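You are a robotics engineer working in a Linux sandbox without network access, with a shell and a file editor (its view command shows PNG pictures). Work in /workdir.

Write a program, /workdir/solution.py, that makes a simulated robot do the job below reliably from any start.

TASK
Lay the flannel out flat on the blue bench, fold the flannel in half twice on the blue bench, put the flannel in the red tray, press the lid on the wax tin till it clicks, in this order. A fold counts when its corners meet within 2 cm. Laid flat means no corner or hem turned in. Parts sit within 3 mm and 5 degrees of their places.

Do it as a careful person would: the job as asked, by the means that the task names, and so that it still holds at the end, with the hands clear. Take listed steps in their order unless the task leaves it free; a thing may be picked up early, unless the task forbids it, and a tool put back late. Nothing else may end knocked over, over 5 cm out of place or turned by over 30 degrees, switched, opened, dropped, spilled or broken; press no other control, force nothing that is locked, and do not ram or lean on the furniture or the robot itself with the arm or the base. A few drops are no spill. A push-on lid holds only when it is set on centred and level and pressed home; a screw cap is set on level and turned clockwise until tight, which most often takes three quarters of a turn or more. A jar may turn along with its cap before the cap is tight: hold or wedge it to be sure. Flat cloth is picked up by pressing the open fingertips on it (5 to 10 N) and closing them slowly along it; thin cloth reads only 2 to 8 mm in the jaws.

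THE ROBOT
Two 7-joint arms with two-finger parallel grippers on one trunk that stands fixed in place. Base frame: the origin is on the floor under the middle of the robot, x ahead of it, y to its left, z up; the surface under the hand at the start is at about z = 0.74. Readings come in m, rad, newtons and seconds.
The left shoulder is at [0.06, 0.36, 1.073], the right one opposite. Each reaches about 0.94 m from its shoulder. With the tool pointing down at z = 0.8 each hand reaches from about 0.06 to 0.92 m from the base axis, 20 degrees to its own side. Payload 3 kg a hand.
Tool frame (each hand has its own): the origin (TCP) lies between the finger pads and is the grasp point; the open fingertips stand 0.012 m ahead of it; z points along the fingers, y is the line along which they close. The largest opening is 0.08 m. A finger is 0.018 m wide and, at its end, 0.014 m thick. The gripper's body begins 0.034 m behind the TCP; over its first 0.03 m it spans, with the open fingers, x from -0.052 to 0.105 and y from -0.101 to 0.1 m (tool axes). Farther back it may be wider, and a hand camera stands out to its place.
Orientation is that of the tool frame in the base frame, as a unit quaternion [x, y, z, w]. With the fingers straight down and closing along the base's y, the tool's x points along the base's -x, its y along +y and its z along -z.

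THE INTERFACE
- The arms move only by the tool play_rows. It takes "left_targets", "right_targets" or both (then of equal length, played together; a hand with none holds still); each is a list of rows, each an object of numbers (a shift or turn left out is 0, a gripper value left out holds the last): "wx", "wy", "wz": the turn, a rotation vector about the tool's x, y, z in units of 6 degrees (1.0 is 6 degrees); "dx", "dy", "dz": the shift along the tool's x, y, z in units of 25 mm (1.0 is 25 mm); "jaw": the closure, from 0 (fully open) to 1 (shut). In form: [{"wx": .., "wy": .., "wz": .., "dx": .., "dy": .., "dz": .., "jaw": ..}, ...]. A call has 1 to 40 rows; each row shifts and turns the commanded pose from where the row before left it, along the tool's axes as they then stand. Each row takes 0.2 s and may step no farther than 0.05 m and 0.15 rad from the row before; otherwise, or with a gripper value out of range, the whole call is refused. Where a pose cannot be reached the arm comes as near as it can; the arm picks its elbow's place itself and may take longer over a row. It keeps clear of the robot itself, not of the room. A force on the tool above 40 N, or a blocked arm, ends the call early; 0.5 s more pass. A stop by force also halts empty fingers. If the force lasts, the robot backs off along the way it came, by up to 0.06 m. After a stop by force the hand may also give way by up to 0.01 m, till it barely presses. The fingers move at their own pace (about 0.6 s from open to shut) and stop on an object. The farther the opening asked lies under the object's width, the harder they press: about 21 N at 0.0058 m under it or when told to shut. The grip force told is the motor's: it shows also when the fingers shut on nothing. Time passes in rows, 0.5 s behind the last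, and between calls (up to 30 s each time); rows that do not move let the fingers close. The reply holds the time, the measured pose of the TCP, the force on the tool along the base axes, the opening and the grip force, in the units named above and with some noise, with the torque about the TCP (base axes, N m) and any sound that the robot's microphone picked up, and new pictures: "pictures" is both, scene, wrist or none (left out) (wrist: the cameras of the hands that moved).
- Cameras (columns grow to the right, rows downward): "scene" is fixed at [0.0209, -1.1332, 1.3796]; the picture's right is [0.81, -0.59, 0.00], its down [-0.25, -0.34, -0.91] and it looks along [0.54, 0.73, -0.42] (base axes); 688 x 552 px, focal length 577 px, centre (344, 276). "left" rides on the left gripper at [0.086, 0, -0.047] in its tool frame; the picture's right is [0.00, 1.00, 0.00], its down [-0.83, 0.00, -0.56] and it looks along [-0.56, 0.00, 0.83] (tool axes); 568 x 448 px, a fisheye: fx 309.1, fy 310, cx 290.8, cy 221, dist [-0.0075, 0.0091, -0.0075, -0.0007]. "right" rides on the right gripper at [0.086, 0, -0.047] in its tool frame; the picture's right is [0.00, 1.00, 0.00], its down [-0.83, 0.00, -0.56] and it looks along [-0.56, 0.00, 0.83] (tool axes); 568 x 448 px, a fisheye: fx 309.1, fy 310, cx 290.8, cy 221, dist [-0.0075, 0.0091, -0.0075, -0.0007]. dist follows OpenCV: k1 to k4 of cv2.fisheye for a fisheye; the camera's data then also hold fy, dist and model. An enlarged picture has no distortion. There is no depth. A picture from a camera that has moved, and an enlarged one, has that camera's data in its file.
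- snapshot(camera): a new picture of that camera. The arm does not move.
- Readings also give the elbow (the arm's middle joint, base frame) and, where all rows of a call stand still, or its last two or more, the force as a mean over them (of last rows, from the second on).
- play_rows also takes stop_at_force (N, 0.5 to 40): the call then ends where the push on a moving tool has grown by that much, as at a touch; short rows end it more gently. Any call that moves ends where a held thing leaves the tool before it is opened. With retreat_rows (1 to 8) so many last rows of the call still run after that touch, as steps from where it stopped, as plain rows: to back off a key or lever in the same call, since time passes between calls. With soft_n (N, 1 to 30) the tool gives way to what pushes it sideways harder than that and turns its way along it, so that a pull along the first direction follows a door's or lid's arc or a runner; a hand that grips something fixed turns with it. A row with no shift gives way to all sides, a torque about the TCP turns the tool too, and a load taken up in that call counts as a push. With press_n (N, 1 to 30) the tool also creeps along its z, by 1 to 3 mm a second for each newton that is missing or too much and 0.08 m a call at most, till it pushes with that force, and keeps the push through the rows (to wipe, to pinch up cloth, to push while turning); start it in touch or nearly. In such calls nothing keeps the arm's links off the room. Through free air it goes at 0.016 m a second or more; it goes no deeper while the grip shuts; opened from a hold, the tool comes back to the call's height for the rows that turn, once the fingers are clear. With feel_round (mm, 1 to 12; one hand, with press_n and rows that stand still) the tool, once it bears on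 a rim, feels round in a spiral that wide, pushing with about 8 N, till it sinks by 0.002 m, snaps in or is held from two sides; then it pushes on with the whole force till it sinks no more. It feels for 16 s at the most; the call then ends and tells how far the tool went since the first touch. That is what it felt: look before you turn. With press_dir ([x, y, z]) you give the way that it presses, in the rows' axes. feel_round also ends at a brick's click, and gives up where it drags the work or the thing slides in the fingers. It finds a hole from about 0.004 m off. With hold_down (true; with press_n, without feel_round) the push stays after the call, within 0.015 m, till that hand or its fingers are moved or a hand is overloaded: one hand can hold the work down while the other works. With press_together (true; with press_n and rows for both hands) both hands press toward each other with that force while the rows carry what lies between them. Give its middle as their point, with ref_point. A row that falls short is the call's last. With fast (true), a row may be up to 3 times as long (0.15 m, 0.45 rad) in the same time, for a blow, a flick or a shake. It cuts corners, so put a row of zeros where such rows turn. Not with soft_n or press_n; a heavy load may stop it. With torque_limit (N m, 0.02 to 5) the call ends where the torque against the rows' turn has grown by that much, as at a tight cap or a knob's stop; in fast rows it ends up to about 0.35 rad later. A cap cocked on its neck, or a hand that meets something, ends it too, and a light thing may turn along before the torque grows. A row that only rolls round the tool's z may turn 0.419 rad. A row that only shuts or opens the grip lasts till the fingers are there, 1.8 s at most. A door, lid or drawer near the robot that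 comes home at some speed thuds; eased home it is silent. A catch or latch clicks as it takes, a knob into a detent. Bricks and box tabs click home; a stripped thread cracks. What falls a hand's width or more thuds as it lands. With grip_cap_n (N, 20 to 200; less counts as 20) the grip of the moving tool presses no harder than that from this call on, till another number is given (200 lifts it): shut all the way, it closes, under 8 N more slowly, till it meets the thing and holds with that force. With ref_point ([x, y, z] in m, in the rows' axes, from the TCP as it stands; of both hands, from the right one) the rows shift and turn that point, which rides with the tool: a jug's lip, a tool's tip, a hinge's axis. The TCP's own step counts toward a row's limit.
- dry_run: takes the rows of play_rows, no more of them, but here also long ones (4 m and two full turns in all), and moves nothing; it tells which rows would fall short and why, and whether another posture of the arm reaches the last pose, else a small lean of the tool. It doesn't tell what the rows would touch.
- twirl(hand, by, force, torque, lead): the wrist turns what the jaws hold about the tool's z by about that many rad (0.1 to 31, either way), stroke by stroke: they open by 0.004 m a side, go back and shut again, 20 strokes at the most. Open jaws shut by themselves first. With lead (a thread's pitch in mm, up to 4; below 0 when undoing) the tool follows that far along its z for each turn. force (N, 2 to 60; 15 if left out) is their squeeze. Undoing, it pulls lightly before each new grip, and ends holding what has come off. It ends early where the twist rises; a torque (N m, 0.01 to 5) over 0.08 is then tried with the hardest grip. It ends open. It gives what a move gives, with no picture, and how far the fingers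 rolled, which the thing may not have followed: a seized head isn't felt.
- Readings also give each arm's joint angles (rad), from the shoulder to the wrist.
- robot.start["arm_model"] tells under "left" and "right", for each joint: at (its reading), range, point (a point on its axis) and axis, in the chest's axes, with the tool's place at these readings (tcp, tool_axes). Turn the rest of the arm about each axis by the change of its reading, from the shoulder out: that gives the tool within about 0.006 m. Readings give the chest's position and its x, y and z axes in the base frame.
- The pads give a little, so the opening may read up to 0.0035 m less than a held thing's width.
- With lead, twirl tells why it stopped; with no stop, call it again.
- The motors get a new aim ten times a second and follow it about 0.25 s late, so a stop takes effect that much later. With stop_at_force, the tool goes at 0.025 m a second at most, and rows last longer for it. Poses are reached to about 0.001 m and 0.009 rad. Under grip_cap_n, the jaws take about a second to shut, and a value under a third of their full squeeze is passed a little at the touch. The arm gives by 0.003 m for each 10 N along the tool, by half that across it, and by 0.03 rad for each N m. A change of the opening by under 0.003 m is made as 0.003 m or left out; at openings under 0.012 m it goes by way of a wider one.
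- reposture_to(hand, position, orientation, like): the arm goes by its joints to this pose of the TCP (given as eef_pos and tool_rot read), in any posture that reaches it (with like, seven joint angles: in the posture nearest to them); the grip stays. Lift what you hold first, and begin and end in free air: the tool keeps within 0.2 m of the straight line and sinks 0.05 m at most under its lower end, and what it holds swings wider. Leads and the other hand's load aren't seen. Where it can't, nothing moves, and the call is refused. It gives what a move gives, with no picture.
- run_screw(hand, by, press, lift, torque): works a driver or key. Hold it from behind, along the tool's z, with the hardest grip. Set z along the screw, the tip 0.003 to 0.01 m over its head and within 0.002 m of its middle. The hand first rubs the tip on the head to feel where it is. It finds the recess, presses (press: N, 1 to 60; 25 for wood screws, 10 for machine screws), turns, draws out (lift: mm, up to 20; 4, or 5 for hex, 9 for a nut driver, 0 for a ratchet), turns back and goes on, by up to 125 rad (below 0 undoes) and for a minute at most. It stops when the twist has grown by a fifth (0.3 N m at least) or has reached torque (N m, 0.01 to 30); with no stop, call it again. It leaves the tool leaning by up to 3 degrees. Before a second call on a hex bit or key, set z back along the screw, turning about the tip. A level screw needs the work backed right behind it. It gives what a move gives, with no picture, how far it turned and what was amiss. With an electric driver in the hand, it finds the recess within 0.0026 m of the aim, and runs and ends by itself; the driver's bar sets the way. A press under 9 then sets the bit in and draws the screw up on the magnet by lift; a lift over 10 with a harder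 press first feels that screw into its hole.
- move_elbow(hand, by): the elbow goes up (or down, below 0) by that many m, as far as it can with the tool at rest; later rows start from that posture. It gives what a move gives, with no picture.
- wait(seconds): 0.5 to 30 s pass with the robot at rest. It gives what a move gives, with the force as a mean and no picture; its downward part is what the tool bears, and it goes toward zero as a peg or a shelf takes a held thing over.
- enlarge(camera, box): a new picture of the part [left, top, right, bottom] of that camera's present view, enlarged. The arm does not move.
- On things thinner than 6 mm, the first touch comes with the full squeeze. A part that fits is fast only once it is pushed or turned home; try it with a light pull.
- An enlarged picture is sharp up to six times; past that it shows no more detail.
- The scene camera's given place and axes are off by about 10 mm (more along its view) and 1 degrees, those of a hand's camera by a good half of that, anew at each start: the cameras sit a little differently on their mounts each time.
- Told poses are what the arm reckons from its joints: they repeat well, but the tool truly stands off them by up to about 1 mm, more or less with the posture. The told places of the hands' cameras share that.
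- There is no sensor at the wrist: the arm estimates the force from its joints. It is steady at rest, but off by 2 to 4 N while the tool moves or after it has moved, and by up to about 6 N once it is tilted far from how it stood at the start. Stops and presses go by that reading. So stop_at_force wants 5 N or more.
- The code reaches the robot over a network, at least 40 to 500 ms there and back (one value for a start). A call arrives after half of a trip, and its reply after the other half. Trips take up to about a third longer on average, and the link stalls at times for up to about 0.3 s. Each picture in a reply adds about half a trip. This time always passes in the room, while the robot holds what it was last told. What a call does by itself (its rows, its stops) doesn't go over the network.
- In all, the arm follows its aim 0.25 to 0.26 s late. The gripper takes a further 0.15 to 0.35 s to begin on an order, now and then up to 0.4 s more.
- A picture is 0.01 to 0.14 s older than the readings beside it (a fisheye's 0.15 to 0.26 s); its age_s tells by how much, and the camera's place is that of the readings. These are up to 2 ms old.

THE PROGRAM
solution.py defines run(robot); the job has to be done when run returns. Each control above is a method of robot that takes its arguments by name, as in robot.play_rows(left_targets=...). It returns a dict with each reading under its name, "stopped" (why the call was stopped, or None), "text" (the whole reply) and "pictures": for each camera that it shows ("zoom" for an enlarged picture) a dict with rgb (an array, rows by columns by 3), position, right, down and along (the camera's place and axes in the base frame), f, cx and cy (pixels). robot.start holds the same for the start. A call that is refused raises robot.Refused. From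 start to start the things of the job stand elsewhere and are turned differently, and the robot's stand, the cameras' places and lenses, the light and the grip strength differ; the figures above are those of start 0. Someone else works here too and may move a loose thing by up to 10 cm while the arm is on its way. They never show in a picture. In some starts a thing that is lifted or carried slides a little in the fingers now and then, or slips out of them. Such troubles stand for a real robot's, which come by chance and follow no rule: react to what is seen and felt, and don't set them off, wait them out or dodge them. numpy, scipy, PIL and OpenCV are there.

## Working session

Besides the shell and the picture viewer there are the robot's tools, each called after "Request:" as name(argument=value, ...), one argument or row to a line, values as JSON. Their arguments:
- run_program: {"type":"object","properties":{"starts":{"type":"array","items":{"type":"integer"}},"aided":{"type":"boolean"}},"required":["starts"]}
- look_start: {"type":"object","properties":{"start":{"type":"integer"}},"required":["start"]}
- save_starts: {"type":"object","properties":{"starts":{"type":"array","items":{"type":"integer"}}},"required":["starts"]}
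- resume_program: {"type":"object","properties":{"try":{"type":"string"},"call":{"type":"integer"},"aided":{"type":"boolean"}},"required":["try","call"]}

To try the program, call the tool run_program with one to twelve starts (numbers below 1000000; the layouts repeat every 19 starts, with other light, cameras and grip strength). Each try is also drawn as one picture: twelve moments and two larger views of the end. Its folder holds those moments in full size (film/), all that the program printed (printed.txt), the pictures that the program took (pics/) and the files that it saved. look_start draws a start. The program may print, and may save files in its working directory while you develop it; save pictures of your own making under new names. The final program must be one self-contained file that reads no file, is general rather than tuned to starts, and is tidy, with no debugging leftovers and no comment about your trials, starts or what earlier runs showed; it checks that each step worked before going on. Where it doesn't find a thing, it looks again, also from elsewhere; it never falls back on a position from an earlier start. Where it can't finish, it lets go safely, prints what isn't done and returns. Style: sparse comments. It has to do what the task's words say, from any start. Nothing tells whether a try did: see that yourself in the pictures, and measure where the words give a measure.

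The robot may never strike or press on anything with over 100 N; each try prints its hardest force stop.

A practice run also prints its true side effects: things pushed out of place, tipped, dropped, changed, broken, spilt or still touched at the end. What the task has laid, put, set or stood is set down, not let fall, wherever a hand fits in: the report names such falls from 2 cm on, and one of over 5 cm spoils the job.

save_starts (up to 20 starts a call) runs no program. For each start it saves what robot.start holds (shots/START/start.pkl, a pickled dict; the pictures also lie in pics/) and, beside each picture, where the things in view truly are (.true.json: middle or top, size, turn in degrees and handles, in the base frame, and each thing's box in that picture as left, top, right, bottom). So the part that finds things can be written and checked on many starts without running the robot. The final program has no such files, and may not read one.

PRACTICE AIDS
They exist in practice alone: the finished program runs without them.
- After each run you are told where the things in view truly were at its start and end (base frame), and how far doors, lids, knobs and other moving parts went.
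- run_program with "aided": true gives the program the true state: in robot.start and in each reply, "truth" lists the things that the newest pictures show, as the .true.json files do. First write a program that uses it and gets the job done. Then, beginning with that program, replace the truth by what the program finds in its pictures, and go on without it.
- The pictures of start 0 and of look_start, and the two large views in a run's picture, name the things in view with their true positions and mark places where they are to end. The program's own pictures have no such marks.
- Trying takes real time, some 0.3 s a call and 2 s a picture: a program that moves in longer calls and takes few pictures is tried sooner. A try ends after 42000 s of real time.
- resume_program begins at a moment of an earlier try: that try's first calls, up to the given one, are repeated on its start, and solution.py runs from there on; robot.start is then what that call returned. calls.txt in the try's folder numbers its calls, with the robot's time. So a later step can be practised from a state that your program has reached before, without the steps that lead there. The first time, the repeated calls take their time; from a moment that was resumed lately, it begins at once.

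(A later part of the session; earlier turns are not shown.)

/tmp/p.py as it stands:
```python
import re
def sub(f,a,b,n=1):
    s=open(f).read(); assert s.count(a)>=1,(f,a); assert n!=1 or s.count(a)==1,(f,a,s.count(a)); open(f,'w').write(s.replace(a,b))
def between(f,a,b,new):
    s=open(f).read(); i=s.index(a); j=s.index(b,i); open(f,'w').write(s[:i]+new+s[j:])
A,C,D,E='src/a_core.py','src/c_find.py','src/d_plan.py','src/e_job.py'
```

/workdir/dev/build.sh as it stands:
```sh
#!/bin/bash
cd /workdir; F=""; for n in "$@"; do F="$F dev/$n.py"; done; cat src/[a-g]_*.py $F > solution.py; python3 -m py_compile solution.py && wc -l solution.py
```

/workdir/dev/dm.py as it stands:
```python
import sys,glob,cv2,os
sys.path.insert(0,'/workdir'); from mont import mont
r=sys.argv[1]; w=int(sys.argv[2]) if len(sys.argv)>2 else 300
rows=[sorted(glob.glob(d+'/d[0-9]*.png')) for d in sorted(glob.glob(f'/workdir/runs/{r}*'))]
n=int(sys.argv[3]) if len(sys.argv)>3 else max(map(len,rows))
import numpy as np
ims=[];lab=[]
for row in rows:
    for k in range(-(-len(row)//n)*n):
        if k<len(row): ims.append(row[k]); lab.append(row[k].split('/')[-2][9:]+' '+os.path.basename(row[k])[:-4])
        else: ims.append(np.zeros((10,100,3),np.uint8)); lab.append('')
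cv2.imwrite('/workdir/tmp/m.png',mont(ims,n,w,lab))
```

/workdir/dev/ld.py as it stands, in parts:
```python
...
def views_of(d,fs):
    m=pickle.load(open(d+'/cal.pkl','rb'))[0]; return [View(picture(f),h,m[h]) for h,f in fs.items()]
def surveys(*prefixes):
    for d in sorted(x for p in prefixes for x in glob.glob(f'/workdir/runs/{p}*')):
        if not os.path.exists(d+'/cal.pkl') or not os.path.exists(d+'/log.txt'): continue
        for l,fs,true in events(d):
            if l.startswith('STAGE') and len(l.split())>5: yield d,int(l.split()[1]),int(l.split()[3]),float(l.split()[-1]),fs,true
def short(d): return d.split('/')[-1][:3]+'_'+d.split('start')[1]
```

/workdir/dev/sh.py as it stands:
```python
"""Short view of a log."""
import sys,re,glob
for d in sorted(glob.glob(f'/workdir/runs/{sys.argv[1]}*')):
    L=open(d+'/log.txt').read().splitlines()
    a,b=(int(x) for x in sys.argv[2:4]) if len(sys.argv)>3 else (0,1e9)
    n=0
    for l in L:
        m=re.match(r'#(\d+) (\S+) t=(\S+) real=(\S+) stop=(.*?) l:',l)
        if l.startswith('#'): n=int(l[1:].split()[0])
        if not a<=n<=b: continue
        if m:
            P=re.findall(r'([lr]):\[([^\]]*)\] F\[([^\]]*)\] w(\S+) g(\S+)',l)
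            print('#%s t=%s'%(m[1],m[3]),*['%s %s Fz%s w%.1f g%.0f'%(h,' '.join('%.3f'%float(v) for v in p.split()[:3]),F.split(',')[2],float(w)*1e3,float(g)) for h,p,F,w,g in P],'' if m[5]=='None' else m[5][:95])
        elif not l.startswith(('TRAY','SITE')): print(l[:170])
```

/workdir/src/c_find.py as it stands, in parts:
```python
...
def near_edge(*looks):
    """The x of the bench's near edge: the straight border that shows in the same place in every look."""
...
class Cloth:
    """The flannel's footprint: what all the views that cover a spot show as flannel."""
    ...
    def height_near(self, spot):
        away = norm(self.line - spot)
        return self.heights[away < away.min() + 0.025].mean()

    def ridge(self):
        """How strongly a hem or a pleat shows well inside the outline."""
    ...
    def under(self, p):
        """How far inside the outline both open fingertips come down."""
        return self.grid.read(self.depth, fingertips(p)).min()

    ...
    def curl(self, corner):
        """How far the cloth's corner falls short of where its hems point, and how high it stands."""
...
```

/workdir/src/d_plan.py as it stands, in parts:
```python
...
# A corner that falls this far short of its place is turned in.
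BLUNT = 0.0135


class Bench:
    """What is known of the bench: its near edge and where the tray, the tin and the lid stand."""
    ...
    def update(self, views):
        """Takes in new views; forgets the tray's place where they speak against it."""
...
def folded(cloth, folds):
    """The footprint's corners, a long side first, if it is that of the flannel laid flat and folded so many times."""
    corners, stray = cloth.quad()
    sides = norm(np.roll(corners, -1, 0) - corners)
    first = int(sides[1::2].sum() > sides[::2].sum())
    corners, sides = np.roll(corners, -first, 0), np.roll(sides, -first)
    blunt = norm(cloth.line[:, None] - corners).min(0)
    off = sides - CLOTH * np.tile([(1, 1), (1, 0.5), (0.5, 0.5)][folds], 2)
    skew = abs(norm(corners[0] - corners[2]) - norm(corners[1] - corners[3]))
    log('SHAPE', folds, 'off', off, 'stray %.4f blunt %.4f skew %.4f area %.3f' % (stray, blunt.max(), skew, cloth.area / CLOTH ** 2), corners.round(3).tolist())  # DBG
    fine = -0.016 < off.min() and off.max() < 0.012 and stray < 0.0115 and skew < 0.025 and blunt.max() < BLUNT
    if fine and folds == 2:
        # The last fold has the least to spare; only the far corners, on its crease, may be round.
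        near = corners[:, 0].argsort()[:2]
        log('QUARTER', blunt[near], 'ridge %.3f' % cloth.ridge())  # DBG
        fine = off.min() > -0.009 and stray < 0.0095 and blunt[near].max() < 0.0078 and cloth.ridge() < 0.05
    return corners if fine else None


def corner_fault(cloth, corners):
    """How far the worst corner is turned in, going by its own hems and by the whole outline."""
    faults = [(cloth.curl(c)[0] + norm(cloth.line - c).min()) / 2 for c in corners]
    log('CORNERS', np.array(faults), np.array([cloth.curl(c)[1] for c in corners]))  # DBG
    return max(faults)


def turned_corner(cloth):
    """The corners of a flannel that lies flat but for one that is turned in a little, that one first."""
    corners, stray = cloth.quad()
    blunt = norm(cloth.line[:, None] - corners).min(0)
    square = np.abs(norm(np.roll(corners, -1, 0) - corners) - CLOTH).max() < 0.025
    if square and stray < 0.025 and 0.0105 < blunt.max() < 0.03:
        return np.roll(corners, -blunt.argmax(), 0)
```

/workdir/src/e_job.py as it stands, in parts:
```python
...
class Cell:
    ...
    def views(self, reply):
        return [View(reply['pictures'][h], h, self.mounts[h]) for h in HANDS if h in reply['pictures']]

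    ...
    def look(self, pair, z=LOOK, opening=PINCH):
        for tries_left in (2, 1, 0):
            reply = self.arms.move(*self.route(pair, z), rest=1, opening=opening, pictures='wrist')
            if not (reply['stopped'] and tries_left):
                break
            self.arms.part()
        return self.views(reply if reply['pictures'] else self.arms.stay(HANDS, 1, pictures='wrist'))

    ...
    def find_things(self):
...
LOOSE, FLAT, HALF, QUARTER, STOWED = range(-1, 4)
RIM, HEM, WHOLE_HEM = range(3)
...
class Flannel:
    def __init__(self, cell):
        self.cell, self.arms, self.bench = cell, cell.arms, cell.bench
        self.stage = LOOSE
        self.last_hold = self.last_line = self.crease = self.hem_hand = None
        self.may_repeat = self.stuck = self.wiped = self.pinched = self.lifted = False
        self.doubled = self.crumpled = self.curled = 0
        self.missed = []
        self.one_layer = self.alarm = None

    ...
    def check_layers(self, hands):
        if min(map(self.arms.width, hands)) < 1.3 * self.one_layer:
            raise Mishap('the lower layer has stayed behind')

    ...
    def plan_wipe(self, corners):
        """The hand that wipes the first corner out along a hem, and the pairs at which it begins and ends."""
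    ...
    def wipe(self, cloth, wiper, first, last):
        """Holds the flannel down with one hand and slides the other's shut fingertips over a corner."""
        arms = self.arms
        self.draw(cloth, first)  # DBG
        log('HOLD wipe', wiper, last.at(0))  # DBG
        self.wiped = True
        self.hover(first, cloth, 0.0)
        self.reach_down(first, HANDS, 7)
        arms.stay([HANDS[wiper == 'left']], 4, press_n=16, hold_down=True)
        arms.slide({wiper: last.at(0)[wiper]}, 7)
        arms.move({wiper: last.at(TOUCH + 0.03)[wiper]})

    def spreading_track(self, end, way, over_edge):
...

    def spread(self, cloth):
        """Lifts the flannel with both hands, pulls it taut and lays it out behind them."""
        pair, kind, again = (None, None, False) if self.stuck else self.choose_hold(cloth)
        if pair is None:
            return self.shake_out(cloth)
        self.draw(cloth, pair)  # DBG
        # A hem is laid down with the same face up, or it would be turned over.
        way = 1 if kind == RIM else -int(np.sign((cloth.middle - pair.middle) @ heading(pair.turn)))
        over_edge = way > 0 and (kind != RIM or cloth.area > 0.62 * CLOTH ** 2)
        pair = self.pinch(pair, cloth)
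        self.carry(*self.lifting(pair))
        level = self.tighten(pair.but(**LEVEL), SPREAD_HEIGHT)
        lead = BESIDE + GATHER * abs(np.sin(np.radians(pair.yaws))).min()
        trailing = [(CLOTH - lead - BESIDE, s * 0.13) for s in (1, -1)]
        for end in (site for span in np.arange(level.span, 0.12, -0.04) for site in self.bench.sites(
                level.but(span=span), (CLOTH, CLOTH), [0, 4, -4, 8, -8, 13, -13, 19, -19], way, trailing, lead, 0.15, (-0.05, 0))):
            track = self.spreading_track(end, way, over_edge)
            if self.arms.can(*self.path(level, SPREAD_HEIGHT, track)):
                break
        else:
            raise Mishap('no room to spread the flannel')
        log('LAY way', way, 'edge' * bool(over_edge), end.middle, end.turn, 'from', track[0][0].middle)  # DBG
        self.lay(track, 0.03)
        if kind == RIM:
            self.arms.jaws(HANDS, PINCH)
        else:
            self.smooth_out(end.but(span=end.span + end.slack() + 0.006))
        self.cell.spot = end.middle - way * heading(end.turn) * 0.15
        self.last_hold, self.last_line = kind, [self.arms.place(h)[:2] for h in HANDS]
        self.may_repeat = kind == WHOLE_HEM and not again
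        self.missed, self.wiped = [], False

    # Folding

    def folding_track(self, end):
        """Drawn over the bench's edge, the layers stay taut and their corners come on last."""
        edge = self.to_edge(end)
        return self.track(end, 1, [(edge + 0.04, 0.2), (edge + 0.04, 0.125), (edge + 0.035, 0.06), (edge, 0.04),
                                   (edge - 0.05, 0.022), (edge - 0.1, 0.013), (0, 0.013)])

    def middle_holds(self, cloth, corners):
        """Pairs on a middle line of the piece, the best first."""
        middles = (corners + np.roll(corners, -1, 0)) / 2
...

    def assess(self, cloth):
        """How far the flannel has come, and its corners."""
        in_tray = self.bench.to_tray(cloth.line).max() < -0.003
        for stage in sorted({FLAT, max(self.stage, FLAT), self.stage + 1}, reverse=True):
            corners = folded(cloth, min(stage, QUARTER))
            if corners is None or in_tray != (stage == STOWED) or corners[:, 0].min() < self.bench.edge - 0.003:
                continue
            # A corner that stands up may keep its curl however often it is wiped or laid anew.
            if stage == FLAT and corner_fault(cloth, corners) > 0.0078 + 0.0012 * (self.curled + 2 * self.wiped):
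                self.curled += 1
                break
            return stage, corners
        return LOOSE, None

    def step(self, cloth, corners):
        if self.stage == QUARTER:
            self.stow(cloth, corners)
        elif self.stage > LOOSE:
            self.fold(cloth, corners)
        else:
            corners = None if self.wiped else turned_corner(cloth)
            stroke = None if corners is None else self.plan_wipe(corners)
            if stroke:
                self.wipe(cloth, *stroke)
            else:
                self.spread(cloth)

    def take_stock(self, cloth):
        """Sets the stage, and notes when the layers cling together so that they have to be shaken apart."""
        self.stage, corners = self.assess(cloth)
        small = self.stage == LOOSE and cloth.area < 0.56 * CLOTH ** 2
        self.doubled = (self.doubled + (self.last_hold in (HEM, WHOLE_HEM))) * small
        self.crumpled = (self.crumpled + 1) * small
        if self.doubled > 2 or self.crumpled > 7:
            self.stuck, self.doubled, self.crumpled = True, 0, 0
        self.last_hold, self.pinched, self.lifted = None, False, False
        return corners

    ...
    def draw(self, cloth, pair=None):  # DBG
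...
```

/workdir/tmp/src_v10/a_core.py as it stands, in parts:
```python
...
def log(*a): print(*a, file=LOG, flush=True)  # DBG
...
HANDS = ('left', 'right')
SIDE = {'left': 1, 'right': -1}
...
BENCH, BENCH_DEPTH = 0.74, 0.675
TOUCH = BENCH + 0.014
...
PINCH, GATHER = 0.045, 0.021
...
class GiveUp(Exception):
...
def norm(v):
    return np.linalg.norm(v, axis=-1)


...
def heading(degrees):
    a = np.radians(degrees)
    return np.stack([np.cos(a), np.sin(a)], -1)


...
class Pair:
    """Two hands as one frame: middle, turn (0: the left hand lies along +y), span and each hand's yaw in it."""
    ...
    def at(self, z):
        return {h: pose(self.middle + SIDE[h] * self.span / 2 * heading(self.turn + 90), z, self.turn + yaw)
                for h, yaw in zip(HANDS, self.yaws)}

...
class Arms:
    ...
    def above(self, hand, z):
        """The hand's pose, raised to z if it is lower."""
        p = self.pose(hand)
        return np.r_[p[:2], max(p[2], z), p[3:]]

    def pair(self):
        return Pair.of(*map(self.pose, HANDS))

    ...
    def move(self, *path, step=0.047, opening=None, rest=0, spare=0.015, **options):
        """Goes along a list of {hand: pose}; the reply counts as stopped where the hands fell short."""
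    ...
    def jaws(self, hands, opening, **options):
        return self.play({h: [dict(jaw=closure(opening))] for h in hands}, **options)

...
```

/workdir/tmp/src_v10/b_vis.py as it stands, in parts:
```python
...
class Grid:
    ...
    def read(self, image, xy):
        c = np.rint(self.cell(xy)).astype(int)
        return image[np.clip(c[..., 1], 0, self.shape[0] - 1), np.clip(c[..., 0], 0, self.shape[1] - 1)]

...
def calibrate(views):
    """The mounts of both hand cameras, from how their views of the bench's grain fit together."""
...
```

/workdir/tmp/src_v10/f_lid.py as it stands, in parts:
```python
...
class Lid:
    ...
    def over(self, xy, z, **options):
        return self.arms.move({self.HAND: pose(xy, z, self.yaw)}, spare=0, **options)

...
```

```bash
cd /workdir; python3 - <<'E'
exec(open('/tmp/p.py').read())
between(D,'    if fine and folds == 2:','    return corners if fine','''    if fine and folds == 2:
        log('QUARTER', blunt, 'ridge %.3f' % cloth.ridge())  # DBG
        fine = off.min() > -0.009 and stray < 0.0095 and blunt.max() < 0.012 and cloth.ridge() < 0.05
''')
sub(E,'''                self.curled += 1
                break
''','''                self.curled += 1
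                break
            if stage >= QUARTER and norm(cloth.line - self.stack(corners)).min() > 0.0078:
                break
''')
sub(E,'''    def assess(self, cloth):''','''    def stack(self, corners):
        """The packet's corner at which the flannel's own four corners lie."""
        return corners[np.argmax(corners @ [-1, SIDE[self.hem_hand]])]

    def assess(self, cloth):''')
sub(E,'< 1.3 * self.one_layer','< 1.25 * self.one_layer')
E
dev/build.sh; python3 dev/fakebot.py 18 13 2>&1 | tail -4
```

```text
1812 solution.py
The flannel lies folded in the tray and the lid has clicked home.
18 t 254 cpu 22 reach=0.001 gap=0.026 arm=0.083 yaw=-105.103 room=1 reach@=119 -1 -1 -1 0 1 2 3 E {}
The flannel lies folded in the tray and the lid has clicked home.
13 t 247 cpu 19 reach=0.001 gap=0.026 arm=0.092 yaw=-91.651 room=1 reach@=53 -1 -1 -1 0 1 2 3 E {}
```

```bash
cd /workdir; cat > dev/w1.py <<'E'
_step = Flannel.step
def _limited(self, cloth, corners):
    self.n = getattr(self, 'n', 0) + 1
    if self.n > 1:
        self.draw(cloth)
        raise GiveUp('out of practice rounds')
    _step(self, cloth, corners)
Flannel.step = _limited
E
dev/build.sh w1; sed -n 36,42p runs/055_start107/calls.txt
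```

```text
1820 solution.py
36 90.9 s play_rows
37 92.2 s play_rows
38 94.5 s play_rows
39 97.1 s play_rows
40 99.8 s play_rows
41 100.7 s dry_run
42 103.0 s play_rows
```

Request:
resume_program(
  try="055_start107",
  call=38,
  aided=true,
)

```text
start 107: the program crashed; ended at 102 s after 2 calls; force stops 0; side effects: none; picture: runs/056_start107/film.png
truly, at the start (base frame, m): flannel middle [0.57, -0.075, 0.76], its own corners [[0.592, -0.073, 0.742], [0.617, -0.178, 0.741], [0.541, -0.155, 0.741], [0.524, 0.058, 0.741]], 30% lying open; blue bench top [0.698, -0.2, 0.74], turned -90.0 degrees; red tray top [0.55, 0.23, 0.744], turned -90.0 degrees; wax tin middle [0.427, -0.401, 0.753], turned 91.0 degrees; wax tin lid middle [0.706, -0.279, 0.746], turned 51.0 degrees; red tray middle [0.55, 0.23, 0.755], turned -90.0 degrees
truly, at the end (base frame, m): flannel middle [0.594, -0.079, 0.744], its own corners [[0.718, -0.187, 0.744], [0.455, -0.229, 0.741], [0.44, 0.084, 0.741], [0.752, 0.081, 0.741]], 89% lying open; blue bench top [0.698, -0.2, 0.74], turned -90.0 degrees; red tray top [0.55, 0.23, 0.744], turned -90.0 degrees; wax tin middle [0.427, -0.401, 0.753], turned 91.0 degrees; wax tin lid middle [0.706, -0.279, 0.746], turned 51.0 degrees; red tray middle [0.55, 0.23, 0.755], turned -90.0 degrees
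Traceback (most recent call last):
  File "solution.py", line 1801, in run
    cell.begin()
    ~~~~~~~~~~^^
  File "solution.py", line 1058, in begin
    self.bench = Bench(near_edge(views[2:4], views[4:]))
                       ~~~~~~~~~^^^^^^^^^^^^^^^^^^^^^^^
  File "solution.py", line 577, in near_edge
    steps = np.ma.concatenate(steps, 1)
ValueError: need at least one array to concatenate
```

```bash
cd /workdir; python3 - <<'E'
exec(open('/tmp/p.py').read())
between(E,'        views = self.views(self.arms.state)\n','        self.find_things()\n        log','''        first = self.views(self.arms.state)
        wide = self.look(Pair([0.40, -0.1], 0, 0.56, [0, 0]), 1.12)
        turned = self.look(Pair(self.spot, 0, 0.3, [-90, 90]))
        self.mounts = calibrate(first + wide + turned)
        self.bench = Bench(near_edge(wide, turned))
        self.bench.update(wide + turned)
''')
E
dev/build.sh w1; python3 dev/sh.py 055_start107 36 50 | cut -c1-200
```

```text
1820 solution.py
#36 t=90.9 l 0.480 0.040 0.754 Fz 4.6 w12.8 g0 r 0.481 -0.183 0.754 Fz 7.8 w12.8 g0 
    TORQUE [-0.2, 0.04, 0.03] [0.08, -0.13, -0.05]
#37 t=92.2 l 0.480 0.040 0.754 Fz 6.9 w12.8 g0 r 0.481 -0.183 0.754 Fz 7.2 w12.8 g0 
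    TORQUE [-0.22, 0.04, 0.05] [0.1, -0.09, -0.1]
#38 t=94.5 l 0.480 0.040 0.754 Fz 1.0 w55.2 g0 r 0.481 -0.183 0.754 Fz 0.0 w54.4 g0 
#39 t=97.1 l 0.431 0.043 0.754 Fz 6.4 w54.8 g0 r 0.430 -0.188 0.754 Fz 7.1 w54.4 g0 
    TORQUE [-0.06, 0.14, -0.09] [0.22, 0.17, -0.06]
#40 t=99.8 l 0.579 0.079 1.078 Fz 0.5 w44.8 g0 r 0.579 -0.223 1.078 Fz -1.3 w44.4 g0 
    TRUE [[0.697, -0.214, 0.754], [0.407, -0.233, 0.741], [0.392, 0.086, 0.741], [0.726, 0.077, 0.741]] 0.98 0.772
SHAPE 0 off [-0.0008 -0.0226  0.0082  0.0129] stray 0.0150 blunt 0.0197 skew 0.0259 area 0.996 [[0.39, -0.256], [0.718, -0.226], [0.729, 0.081], [0.391, 0.087]]
STAGE -1 call 40 area 1.00
#41 dry 9 every row is in reach
STATE 3 call 41 area 1.00 [(122, 1.0, 0.46, False), (127, 0.7, 0.47, False), (100, 1.5, 0.16, (278, 331)), (96, 1.7, 0.4, (331, 320))]
HOLD wipe [ 0.7177 -0.2259]
#42 t=103.0 l 0.525 -0.052 0.840 Fz 0.6 w2.4 g0 r 0.665 -0.180 0.840 Fz -0.1 w0.0 g16 
    TRUE [[0.697, -0.214, 0.754], [0.407, -0.233, 0.741], [0.392, 0.086, 0.741], [0.726, 0.077, 0.741]] 0.98 0.772
#43 t=104.5 l 0.526 -0.051 0.766 Fz -0.1 w0.0 g25 r 0.666 -0.178 0.766 Fz 2.0 w0.0 g16 
#44 t=105.8 l 0.525 -0.052 0.754 Fz 0.6 w0.0 g25 r 0.666 -0.179 0.754 Fz 1.9 w0.0 g16 
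#45 t=107.0 l 0.525 -0.052 0.754 Fz 8.1 w0.0 g26 r 0.666 -0.179 0.754 Fz 6.0 w0.0 g16 
    TORQUE [-0.18, -0.01, -0.19] [0.31, -0.03, 0.17]
#46 t=108.4 l 0.525 -0.052 0.754 Fz 15.9 w0.0 g25 r 0.666 -0.179 0.754 Fz 5.7 w0.0 g16 
    TORQUE [-0.02, 0.1, -0.19] [0.31, -0.03, 0.17]
#47 t=112.1 l 0.529 -0.055 0.754 Fz 16.8 w0.0 g25 r 0.720 -0.224 0.754 Fz 7.6 w0.0 g16 
    TORQUE [-0.17, -0.09, -0.14] [-0.17, -0.02, -0.17]
#48 t=113.1 l 0.528 -0.055 0.754 Fz 18.5 w0.0 g25 r 0.723 -0.235 0.781 Fz 0.4 w0.0 g16 
    TORQUE [-0.11, 0.01, -0.14] [0.08, 0.11, 0.05]
#49 t=115.9 l 0.553 0.074 1.072 Fz -0.6 w44.8 g0 r 0.554 -0.227 1.079 Fz 0.1 w44.8 g0 
    TRUE [[0.724, -0.232, 0.75], [0.452, -0.244, 0.741], [0.4, 0.071, 0.741], [0.735, 0.044, 0.741]] 0.86 0.763
SHAPE 0 off [-0.0425 -0.051   0.004   0.0061] stray 0.0126 blunt 0.0116 skew 0.0177 area 0.875 [[0.433, -0.258], [0.719, -0.229], [0.729, 0.05], [0.396, 0.076]]
STAGE -1 call 49 area 0.88
#50 dry 27 every row is in reach
HOLD whole  (array([0.69  , 0.0214]), array([-0.0856, -0.9963])) (array([0.4437, 0.0382]), array([ 0.0338, -0.9994])) 86.08484638204118 0.24683936540301807 [-84.1457  89.
STATE 4 call 50 area 0.88 [(126, 0.8, 0.5, False), (128, 0.6, 0.52, False), (130, 0.5, 0.91, False), (138, 0.4, 0.84, False), (100, 2.0, 0.23, (276, 332)), (89, 2.4, 0.2,
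```

```bash
cd /workdir; python3 - <<'E'
exec(open('/tmp/p.py').read())
sub(E,'''        arms.move({wiper: last.at(TOUCH + 0.03)[wiper]})
''','''        arms.move({h: arms.above(h, TOUCH + 0.03) for h in HANDS})
''')
E
dev/build.sh w1
```

```text
1820 solution.py
```

Request:
resume_program(
  try="055_start107",
  call=40,
  aided=true,
)

```text
start 107: the program ran to its end; ended at 158 s after 25 calls; force stops 0; side effects: none; picture: runs/057_start107/film.png
truly, at the start (base frame, m): flannel middle [0.57, -0.075, 0.76], its own corners [[0.592, -0.073, 0.742], [0.617, -0.178, 0.741], [0.541, -0.155, 0.741], [0.524, 0.058, 0.741]], 30% lying open; blue bench top [0.698, -0.2, 0.74], turned -90.0 degrees; red tray top [0.55, 0.23, 0.744], turned -90.0 degrees; wax tin middle [0.427, -0.401, 0.753], turned 91.0 degrees; wax tin lid middle [0.706, -0.279, 0.746], turned 51.0 degrees; red tray middle [0.55, 0.23, 0.755], turned -90.0 degrees
truly, at the end (base frame, m): flannel middle [0.57, -0.097, 0.741], its own corners [[0.739, -0.248, 0.754], [0.43, -0.257, 0.741], [0.391, 0.059, 0.741], [0.726, 0.076, 0.741]], 100% lying open; blue bench top [0.698, -0.2, 0.74], turned -90.0 degrees; red tray top [0.55, 0.23, 0.744], turned -90.0 degrees; wax tin middle [0.427, -0.401, 0.753], turned 91.0 degrees; wax tin lid middle [0.706, -0.279, 0.746], turned 51.0 degrees; red tray middle [0.55, 0.23, 0.755], turned -90.0 degrees
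Stopped: out of practice rounds. Not done: laying the flannel flat, the first fold, the second fold, putting it in the tray, pressing the lid on.
```

```bash
cd /workdir; python3 dev/sh.py 057 10 30 | cut -c1-200; python3 dev/dm.py 057 500 3
```

```text
#10 t=122.2 l 0.423 0.039 0.754 Fz 6.8 w44.8 g0 r 0.421 -0.185 0.754 Fz 5.0 w44.4 g0 
    TORQUE [-0.18, 0.0, -0.04] [0.18, 0.12, -0.05]
#11 t=128.6 l 0.424 0.039 0.754 Fz 9.9 w2.4 g21 r 0.421 -0.185 0.754 Fz 3.8 w2.4 g19 
    TORQUE [-0.07, -0.14, 0.07] [0.11, 0.06, 0.16]
#12 t=129.6 l 0.422 0.040 0.776 Fz 0.8 w2.4 g22 r 0.421 -0.185 0.777 Fz -0.7 w2.4 g20 
#13 t=132.3 l 0.551 0.012 1.124 Fz -2.0 w2.4 g21 r 0.552 -0.214 1.124 Fz -1.5 w2.4 g20 
#14 t=133.5 l 0.551 0.013 1.125 Fz -0.4 w2.4 g21 r 0.552 -0.215 1.123 Fz 0.7 w2.4 g20 stopped in row 3 (left hand): the force on the tool changed by as much as was asked; the comman
TAUT 0.22810019728180858 1.55 was 0.22346408060234316
#15 dry 12 every row is in reach
LAY way -1  [ 0.442 -0.096] 4 from [ 0.8909 -0.0646]
#16 t=137.6 l 0.883 0.047 1.079 Fz -1.0 w2.4 g22 r 0.899 -0.178 1.078 Fz -1.0 w2.4 g20 
#17 t=142.2 l 0.484 0.018 0.763 Fz -0.8 w2.4 g21 r 0.502 -0.205 0.761 Fz 0.3 w2.4 g20 
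#18 t=143.4 l 0.485 0.018 0.763 Fz -0.5 w13.6 g0 r 0.502 -0.204 0.761 Fz 0.2 w13.6 g0 
#19 t=144.5 l 0.485 0.018 0.754 Fz 0.7 w13.6 g0 r 0.502 -0.204 0.755 Fz 1.8 w13.6 g0 
#20 t=146.3 l 0.485 0.018 0.754 Fz 7.3 w12.4 g0 r 0.503 -0.204 0.754 Fz 5.1 w13.2 g0 
    TORQUE [-0.19, -0.04, -0.06] [0.03, -0.07, 0.0]
#21 t=148.8 l 0.485 0.018 0.754 Fz 0.9 w54.4 g0 r 0.503 -0.204 0.755 Fz -0.6 w54.4 g0 
#22 t=151.4 l 0.435 0.018 0.754 Fz 5.3 w54.4 g0 r 0.451 -0.210 0.754 Fz 6.9 w54.4 g0 
    TORQUE [-0.15, 0.13, 0.04] [0.26, 0.12, -0.03]
#23 t=154.2 l 0.591 0.064 1.077 Fz -0.3 w44.4 g0 r 0.591 -0.238 1.077 Fz -1.1 w45.2 g0 
    TRUE [[0.739, -0.248, 0.754], [0.43, -0.257, 0.741], [0.391, 0.059, 0.741], [0.726, 0.076, 0.741]] 1.0 0.754
#24 t=156.8 l 0.591 0.064 1.077 Fz -0.1 w44.4 g0 r 0.591 -0.237 1.077 Fz 0.2 w45.2 g0 
SHAPE 0 off [-0.0014 -0.0085  0.002   0.0013] stray 0.0102 blunt 0.0145 skew 0.0001 area 0.994 [[0.414, -0.275], [0.742, -0.248], [0.722, 0.073], [0.39, 0.056]]
STAGE -1 call 24 area 0.99
STATE 2 call 24 area 0.99 [(120, 0.8, 0.46, False), (128, 0.7, 0.54, False), (102, 2.4, 0.43, (311, 317)), (103, 2.0, 0.22, (315, 326)), (92, 1.8, 0.21, (325, 316))]
#25 t=157.7 l 0.591 0.064 1.080 Fz 0.6 w44.4 g0 r 0.591 -0.238 1.080 Fz -1.3 w45.2 g0 
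```

View /workdir/tmp/m.png

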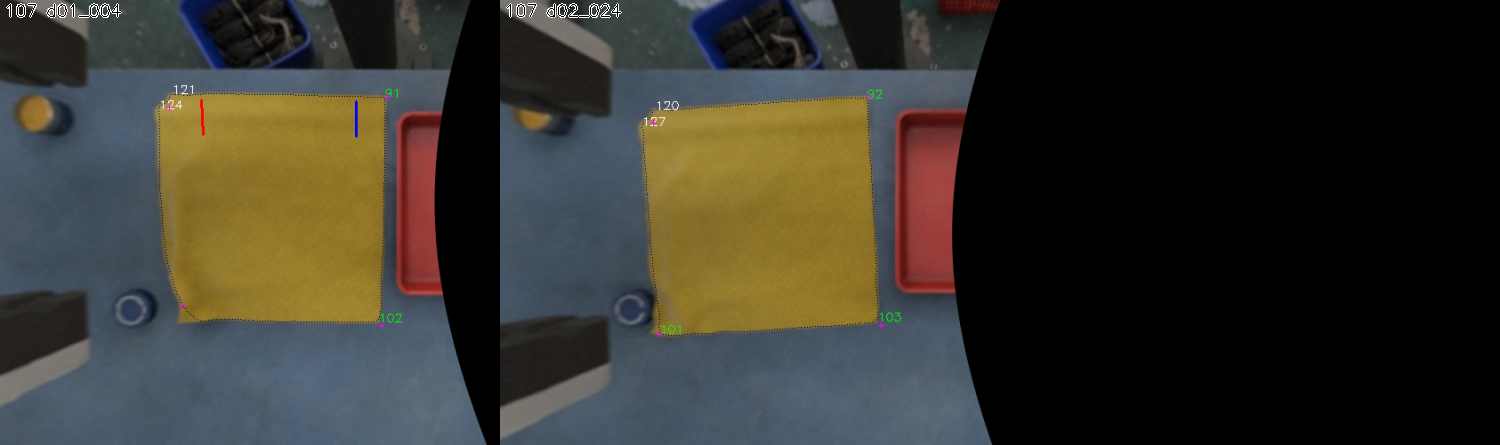

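```bash
cd /workdir; python3 dev/sh.py 057 3 6 | cut -c1-200; head -3 runs/057_start107/calls.txt; tail -3 runs/057_start107/calls.txt
```

```text
#3 t=111.2 l 0.550 0.040 1.081 Fz 0.2 w44.8 g0 r 0.550 -0.259 1.081 Fz -0.4 w44.4 g0 
    TRUE [[0.697, -0.214, 0.754], [0.407, -0.233, 0.741], [0.392, 0.086, 0.741], [0.726, 0.077, 0.741]] 0.98 0.772
SHAPE 0 off [-0.0048 -0.0277  0.0043  0.0084] stray 0.0152 blunt 0.0203 skew 0.0241 area 0.970 [[0.388, -0.255], [0.712, -0.227], [0.724, 0.076], [0.39, 0.083]]
STAGE -1 call 3 area 0.97
#4 dry 18 every row is in reach
HOLD hem  (array([0.4231, 0.0401]), array([1., 0.])) (array([ 0.4209, -0.1849]), array([0.9984, 0.0559])) -0.5616724892548177 0.22504951350866031 [-89.4375  93.7659] h 4/
STATE 1 call 4 area 0.97 [(122, 1.1, 0.48, False), (125, 1.0, 0.34, False), (103, 1.6, 0.24, (271, 327)), (92, 1.5, 0.2, (325, 315))]
#5 t=115.8 l 0.423 0.040 0.839 Fz 0.3 w44.8 g0 r 0.421 -0.183 0.840 Fz 0.5 w44.4 g0 
    TRUE [[0.697, -0.214, 0.754], [0.407, -0.233, 0.741], [0.392, 0.086, 0.741], [0.726, 0.077, 0.741]] 0.98 0.772
#6 t=117.2 l 0.423 0.040 0.767 Fz 0.3 w44.8 g0 r 0.420 -0.185 0.766 Fz 2.1 w44.4 g0 
1 2.0 s play_rows
2 5.5 s play_rows
3 11.3 s play_rows
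63 154.2 s play_rows
64 156.8 s reposture_to
65 157.7 s play_rows
```

Request:
resume_program(
  try="057_start107",
  call=64,
  aided=true,
)

```text
start 107: the program ran to its end; ended at 184 s after 14 calls; force stops 0; side effects: none; picture: runs/058_start107/film.png
truly, at the start (base frame, m): flannel middle [0.57, -0.075, 0.76], its own corners [[0.592, -0.073, 0.742], [0.617, -0.178, 0.741], [0.541, -0.155, 0.741], [0.524, 0.058, 0.741]], 30% lying open; blue bench top [0.698, -0.2, 0.74], turned -90.0 degrees; red tray top [0.55, 0.23, 0.744], turned -90.0 degrees; wax tin middle [0.427, -0.401, 0.753], turned 91.0 degrees; wax tin lid middle [0.706, -0.279, 0.746], turned 51.0 degrees; red tray middle [0.55, 0.23, 0.755], turned -90.0 degrees
truly, at the end (base frame, m): flannel middle [0.57, -0.099, 0.742], its own corners [[0.738, -0.248, 0.755], [0.431, -0.259, 0.741], [0.392, 0.057, 0.741], [0.724, 0.075, 0.741]], 99% lying open; blue bench top [0.698, -0.2, 0.74], turned -90.0 degrees; red tray top [0.55, 0.23, 0.744], turned -90.0 degrees; wax tin middle [0.427, -0.401, 0.753], turned 91.0 degrees; wax tin lid middle [0.706, -0.279, 0.746], turned 51.0 degrees; red tray middle [0.55, 0.23, 0.755], turned -90.0 degrees
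Stopped: out of practice rounds. Not done: laying the flannel flat, the first fold, the second fold, putting it in the tray, pressing the lid on.
```

```bash
cd /workdir; python3 dev/sh.py 058 3 30 | cut -c1-200; python3 dev/dm.py 058 500 3
```

```text
#3 t=167.1 l 0.549 0.040 1.081 Fz -0.2 w44.4 g0 r 0.550 -0.260 1.080 Fz -1.5 w45.2 g0 
    TRUE [[0.739, -0.248, 0.754], [0.43, -0.257, 0.741], [0.391, 0.059, 0.741], [0.726, 0.076, 0.741]] 1.0 0.754
SHAPE 0 off [ 0.0058 -0.0046  0.0058  0.0051] stray 0.0107 blunt 0.0150 skew 0.0006 area 1.023 [[0.415, -0.276], [0.749, -0.248], [0.726, 0.077], [0.391, 0.058]]
STAGE -1 call 3 area 1.02
#4 dry 14 left hand would fall short: row 10, 11, 12 (row 10: the arm would meet the other arm; short by 0.031 m and 0.122 rad; another posture of the arm reaches the las
#5 dry 9 every row is in reach
STATE 1 call 5 area 1.02 [(118, 1.3, 0.5, False), (126, 0.7, 0.58, False), (105, 2.0, 0.56, False), (105, 2.1, 0.24, (319, 330)), (101, 1.1, 0.1, (330, 317))]
HOLD wipe right {'left': array([  0.4137,  -0.0355,   0.    , -85.9165,   0.    ]), 'right': array([ 0.4316, -0.2869,  0.    , 94.0835,  0.    ])}
#6 t=170.4 l 0.414 -0.036 0.840 Fz 0.2 w0.0 g9 r 0.427 -0.225 0.840 Fz -0.2 w0.0 g15 
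    TRUE [[0.739, -0.248, 0.754], [0.43, -0.257, 0.741], [0.391, 0.059, 0.741], [0.726, 0.076, 0.741]] 1.0 0.754
#7 t=171.9 l 0.413 -0.036 0.767 Fz 1.1 w0.0 g9 r 0.428 -0.226 0.766 Fz 0.3 w0.0 g16 
#8 t=173.2 l 0.413 -0.035 0.754 Fz 1.5 w0.0 g9 r 0.427 -0.224 0.754 Fz 1.7 w0.0 g16 
#9 t=174.4 l 0.413 -0.035 0.754 Fz 7.0 w0.0 g8 r 0.427 -0.224 0.754 Fz 6.7 w0.0 g16 
    TORQUE [-0.15, 0.02, 0.06] [0.21, -0.15, 0.08]
#10 t=175.9 l 0.414 -0.036 0.754 Fz 20.3 w0.0 g9 r 0.427 -0.224 0.754 Fz 9.8 w0.0 g16 
    TORQUE [-0.17, -0.11, 0.03] [0.06, -0.12, 0.06]
#11 t=178.9 l 0.414 -0.038 0.754 Fz 16.3 w0.0 g9 r 0.431 -0.284 0.754 Fz 7.8 w0.0 g16 
    TORQUE [-0.26, -0.07, -0.08] [-0.04, -0.03, -0.01]
#12 t=179.9 l 0.413 -0.035 0.775 Fz 1.9 w0.0 g8 r 0.431 -0.286 0.782 Fz -2.3 w0.0 g16 
#13 t=182.6 l 0.569 0.052 1.081 Fz -0.6 w45.2 g0 r 0.570 -0.247 1.080 Fz -1.3 w44.8 g0 
    TRUE [[0.738, -0.248, 0.755], [0.431, -0.259, 0.741], [0.392, 0.057, 0.741], [0.724, 0.075, 0.741]] 0.99 0.755
SHAPE 0 off [ 0.0015 -0.0052  0.0038  0.0056] stray 0.0094 blunt 0.0125 skew 0.0006 area 1.013 [[0.42, -0.278], [0.75, -0.245], [0.724, 0.078], [0.391, 0.056]]
CORNERS [0.0124 0.0076 0.0041 0.0022] [ 0.0006  0.0139 -0.0002  0.0004]
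STAGE -1 call 13 area 1.01
STATE 2 call 13 area 1.01 [(133, 0.7, 0.35, False), (122, 1.0, 0.27, False), (108, 2.1, 0.51, False), (104, 1.3, 0.18, (318, 329)), (95, 1.5, 0.21, (328, 319))]
#14 t=184.3 l 0.568 0.052 1.080 Fz 0.1 w45.2 g0 r 0.570 -0.247 1.080 Fz -0.4 w44.8 g0 
```

View /workdir/tmp/m.png

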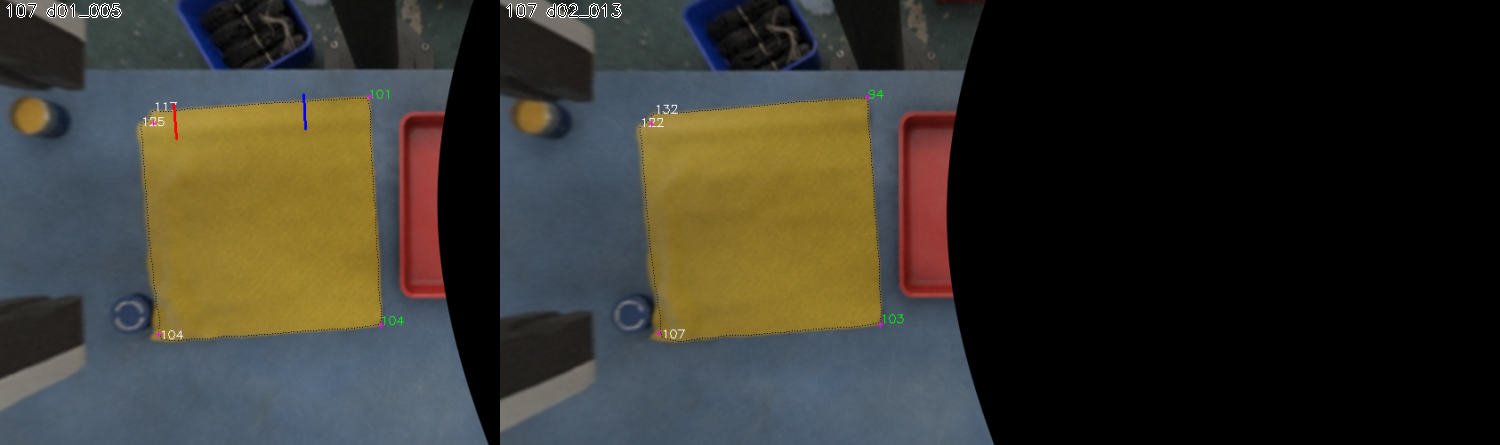

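```bash
cd /workdir/dev; cat > ue.py <<'E'
from ld import *
R=[]
for d,st,call,area,fs,true in surveys(*sys.argv[1:]):
    if len(fs)<2 or true is None or area<0.955: continue
    c=Cloth(views_of(d,fs),BENCH+0.002); cs=turned_corner(c)
    if cs is None: continue
    k=cs[0]; t=true[norm(true[:,:2]-k).argmin()]; cu=c.curl(k)
    R.append((t[2],'%s @%d z%2.0f disp %2.0f blunt %4.1f curl %4.1f h %4.1f hn %4.1f at %s'%(short(d),call,t[2]*1e3-740,norm(t[:2]-k)*1e3,norm(c.line-k).min()*1e3,cu[0]*1e3,cu[1]*1e3,c.height_near(k)*1e3,('near' if k[0]<c.middle[0] else 'far'))))
for r in sorted(R): print(r[1])
E
python3 ue.py 045 046 055 057 058
```

```text
046_76 @208 z 1 disp 45 blunt 21.5 curl 23.8 h  2.0 hn  6.1 at far
046_79 @165 z 1 disp 15 blunt 15.7 curl 11.4 h 13.9 hn 15.0 at far
046_90 @182 z 1 disp 26 blunt 11.4 curl 14.0 h  1.7 hn  6.5 at far
046_90 @203 z 1 disp 22 blunt 12.9 curl 10.6 h -2.4 hn  4.1 at far
046_90 @224 z 1 disp 23 blunt 11.1 curl 17.7 h  0.1 hn  4.6 at far
046_90 @246 z 1 disp 25 blunt 15.6 curl 14.0 h -1.2 hn  4.5 at far
046_94 @125 z 1 disp 17 blunt 19.0 curl -10.3 h -1.5 hn  4.3 at near
055_108 @152 z 1 disp 21 blunt 13.3 curl  7.8 h  0.8 hn  5.7 at far
055_108 @172 z 1 disp 20 blunt 12.8 curl 10.6 h  4.4 hn  9.0 at far
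055_108 @193 z 1 disp 23 blunt 13.5 curl 10.6 h  1.2 hn  5.5 at far
055_108 @234 z 1 disp 22 blunt 14.6 curl 13.5 h  3.2 hn  7.1 at far
055_108 @255 z 1 disp 23 blunt 14.5 curl 13.7 h  2.2 hn  6.5 at far
055_108 @296 z 1 disp 22 blunt 14.0 curl 13.2 h  2.1 hn  6.8 at far
055_108 @317 z 1 disp 23 blunt 14.1 curl 13.0 h  1.1 hn  5.4 at far
055_108 @358 z 1 disp 25 blunt 15.5 curl 13.3 h  3.2 hn  5.7 at far
055_108 @388 z 1 disp 19 blunt 12.0 curl 14.0 h  4.7 hn  9.1 at far
055_108 @409 z 1 disp 17 blunt 11.2 curl 10.9 h -1.6 hn  1.2 at far
055_111 @416 z 1 disp 25 blunt 17.0 curl 12.7 h -0.1 hn  7.7 at near
057_107 @24 z 1 disp 24 blunt 14.5 curl 12.7 h  1.0 hn  4.2 at near
055_95 @282 z 2 disp 60 blunt 24.3 curl  4.0 h  2.3 hn  6.0 at near
046_79 @113 z 6 disp 44 blunt 20.9 curl 21.4 h  1.1 hn  7.2 at far
055_107 @40 z14 disp 24 blunt 19.7 curl 15.3 h 25.4 hn 17.5 at far
046_78 @78 z16 disp 23 blunt 13.8 curl 14.9 h  0.0 hn  9.0 at far
045_60 @73 z18 disp 51 blunt 27.6 curl 23.6 h 11.8 hn 11.5 at far
046_78 @158 z18 disp 11 blunt 10.7 curl 10.8 h 14.4 hn 10.0 at near
046_78 @178 z18 disp 13 blunt 11.0 curl 10.0 h 13.2 hn  7.8 at near
046_78 @200 z18 disp 12 blunt 11.3 curl 11.3 h 14.3 hn 11.2 at near
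055_98 @219 z20 disp 10 blunt 11.8 curl 16.0 h 19.2 hn  9.8 at far
055_111 @137 z21 disp 21 blunt 14.3 curl 16.9 h 12.1 hn  7.3 at far
055_111 @186 z21 disp 28 blunt 18.8 curl 17.9 h 11.3 hn  7.2 at far
055_98 @240 z22 disp 11 blunt 11.5 curl 10.5 h 17.3 hn 11.9 at far
046_79 @134 z23 disp 20 blunt 20.7 curl 18.5 h 17.7 hn  6.9 at near
055_98 @108 z23 disp 17 blunt 11.4 curl 13.4 h 20.6 hn 10.3 at far
055_98 @128 z23 disp 15 blunt 15.5 curl  7.9 h 19.0 hn 11.2 at far
055_98 @179 z23 disp 11 blunt 11.9 curl 13.3 h 18.4 hn  9.7 at far
055_99 @142 z23 disp 19 blunt 19.7 curl 18.9 h 19.5 hn  4.0 at near
055_98 @89 z24 disp 15 blunt 11.2 curl 10.2 h 16.4 hn 13.0 at far
```

```bash
cd /workdir; python3 - <<'E'
exec(open('/tmp/p.py').read())
sub(D,'''BLUNT = 0.0135
''','''BLUNT = 0.0135
# A turned corner that is higher than this stands up; a lower one is likely to be tucked under.
STANDING = 0.007
''')
between(D,'def corner_fault','def turned_corner','''def corners_out(cloth, corners, leeway):
    """Whether no corner is turned in, going by its own hems and by the whole outline; the leeway is for standing ones."""
    short, height = np.array([cloth.curl(corner) for corner in corners]).T
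    faults = (short + norm(cloth.line[:, None] - corners).min(0)) / 2
    log('CORNERS', faults, height, leeway)  # DBG
    return (faults < 0.0078 + leeway * np.where(height > STANDING, 1, 0.2)).all()


''')
sub(E,'''corner_fault(cloth, corners) > 0.0078 + 0.0012 * (self.curled + 2 * self.wiped):''','''not corners_out(cloth, corners, 0.0012 * (self.curled + 3 * self.wiped)):''')
between(E,'''        else:
            corners = None if self.wiped''','    def take_stock','''        else:
            self.straighten(cloth)

''')
sub(E,'''    # Folding

''','''    def straighten(self, cloth):
        """Wipes out a corner that stands up, brings one that stays tucked under to the top, or else spreads the flannel anew."""
        corners = turned_corner(cloth)
        if corners is None:
            return self.spread(cloth)
        if cloth.curl(corners[0])[1] < STANDING:
            self.tucked += 1
            return self.spread(cloth, turn_over=self.tucked % 2 == 0)
        stroke = None if self.wiped else self.plan_wipe(corners)
        return self.wipe(cloth, *stroke) if stroke else self.spread(cloth)

    # Folding

''')
sub(E,'self.doubled = self.crumpled = self.curled = 0','self.doubled = self.crumpled = self.curled = self.tucked = 0')
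sub(E,'    def spread(self, cloth):','    def spread(self, cloth, turn_over=False):')
sub(E,'''        # A hem is laid down with the same face up, or it would be turned over.
        way = 1 if kind == RIM else -int(np.sign((cloth.middle - pair.middle) @ heading(pair.turn)))
''','''        # Only with the same face up does the held hem come to lie flat.
        same_face = -int(np.sign((cloth.middle - pair.middle) @ heading(pair.turn)))
        way = -same_face if turn_over else 1 if kind == RIM else same_face
        turn_over and log('HOLD over')  # DBG
''')
sub(E,'''        if kind == RIM:
            self.arms.jaws(HANDS, PINCH)''','''        if kind == RIM or turn_over:
            self.arms.jaws(HANDS, PINCH)''')
sub(E,'self.may_repeat = kind == WHOLE_HEM and not again','self.may_repeat = kind == WHOLE_HEM and not (again or turn_over)')
E
cat > dev/w1.py <<'E'
_step = Flannel.step
def _limited(self, cloth, corners):
    self.n = getattr(self, 'n', 0) + 1
    if self.n == 1: self.tucked = 1
    if self.n > 4 or self.stage == FLAT:
        self.draw(cloth)
        raise GiveUp('out of practice rounds')
    _step(self, cloth, corners)
Flannel.step = _limited
E
dev/build.sh w1
```

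```text
1832 solution.py
```

Request:
resume_program(
  try="057_start107",
  call=64,
  aided=true,
)

```text
start 107: the program ran to its end; ended at 345 s after 74 calls; force stops 0; side effects: none; picture: runs/059_start107/film.png
truly, at the start (base frame, m): flannel middle [0.57, -0.075, 0.76], its own corners [[0.592, -0.073, 0.742], [0.617, -0.178, 0.741], [0.541, -0.155, 0.741], [0.524, 0.058, 0.741]], 30% lying open; blue bench top [0.698, -0.2, 0.74], turned -90.0 degrees; red tray top [0.55, 0.23, 0.744], turned -90.0 degrees; wax tin middle [0.427, -0.401, 0.753], turned 91.0 degrees; wax tin lid middle [0.706, -0.279, 0.746], turned 51.0 degrees; red tray middle [0.55, 0.23, 0.755], turned -90.0 degrees
truly, at the end (base frame, m): flannel middle [0.566, -0.089, 0.741], its own corners [[0.699, -0.245, 0.744], [0.42, -0.268, 0.741], [0.391, 0.068, 0.741], [0.661, 0.083, 0.745]], 90% lying open; blue bench top [0.698, -0.2, 0.74], turned -90.0 degrees; red tray top [0.55, 0.23, 0.744], turned -90.0 degrees; wax tin middle [0.427, -0.401, 0.753], turned 91.0 degrees; wax tin lid middle [0.706, -0.279, 0.746], turned 51.0 degrees; red tray middle [0.55, 0.23, 0.755], turned -90.0 degrees
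Stopped: out of practice rounds. Not done: laying the flannel flat, the first fold, the second fold, putting it in the tray, pressing the lid on.
```

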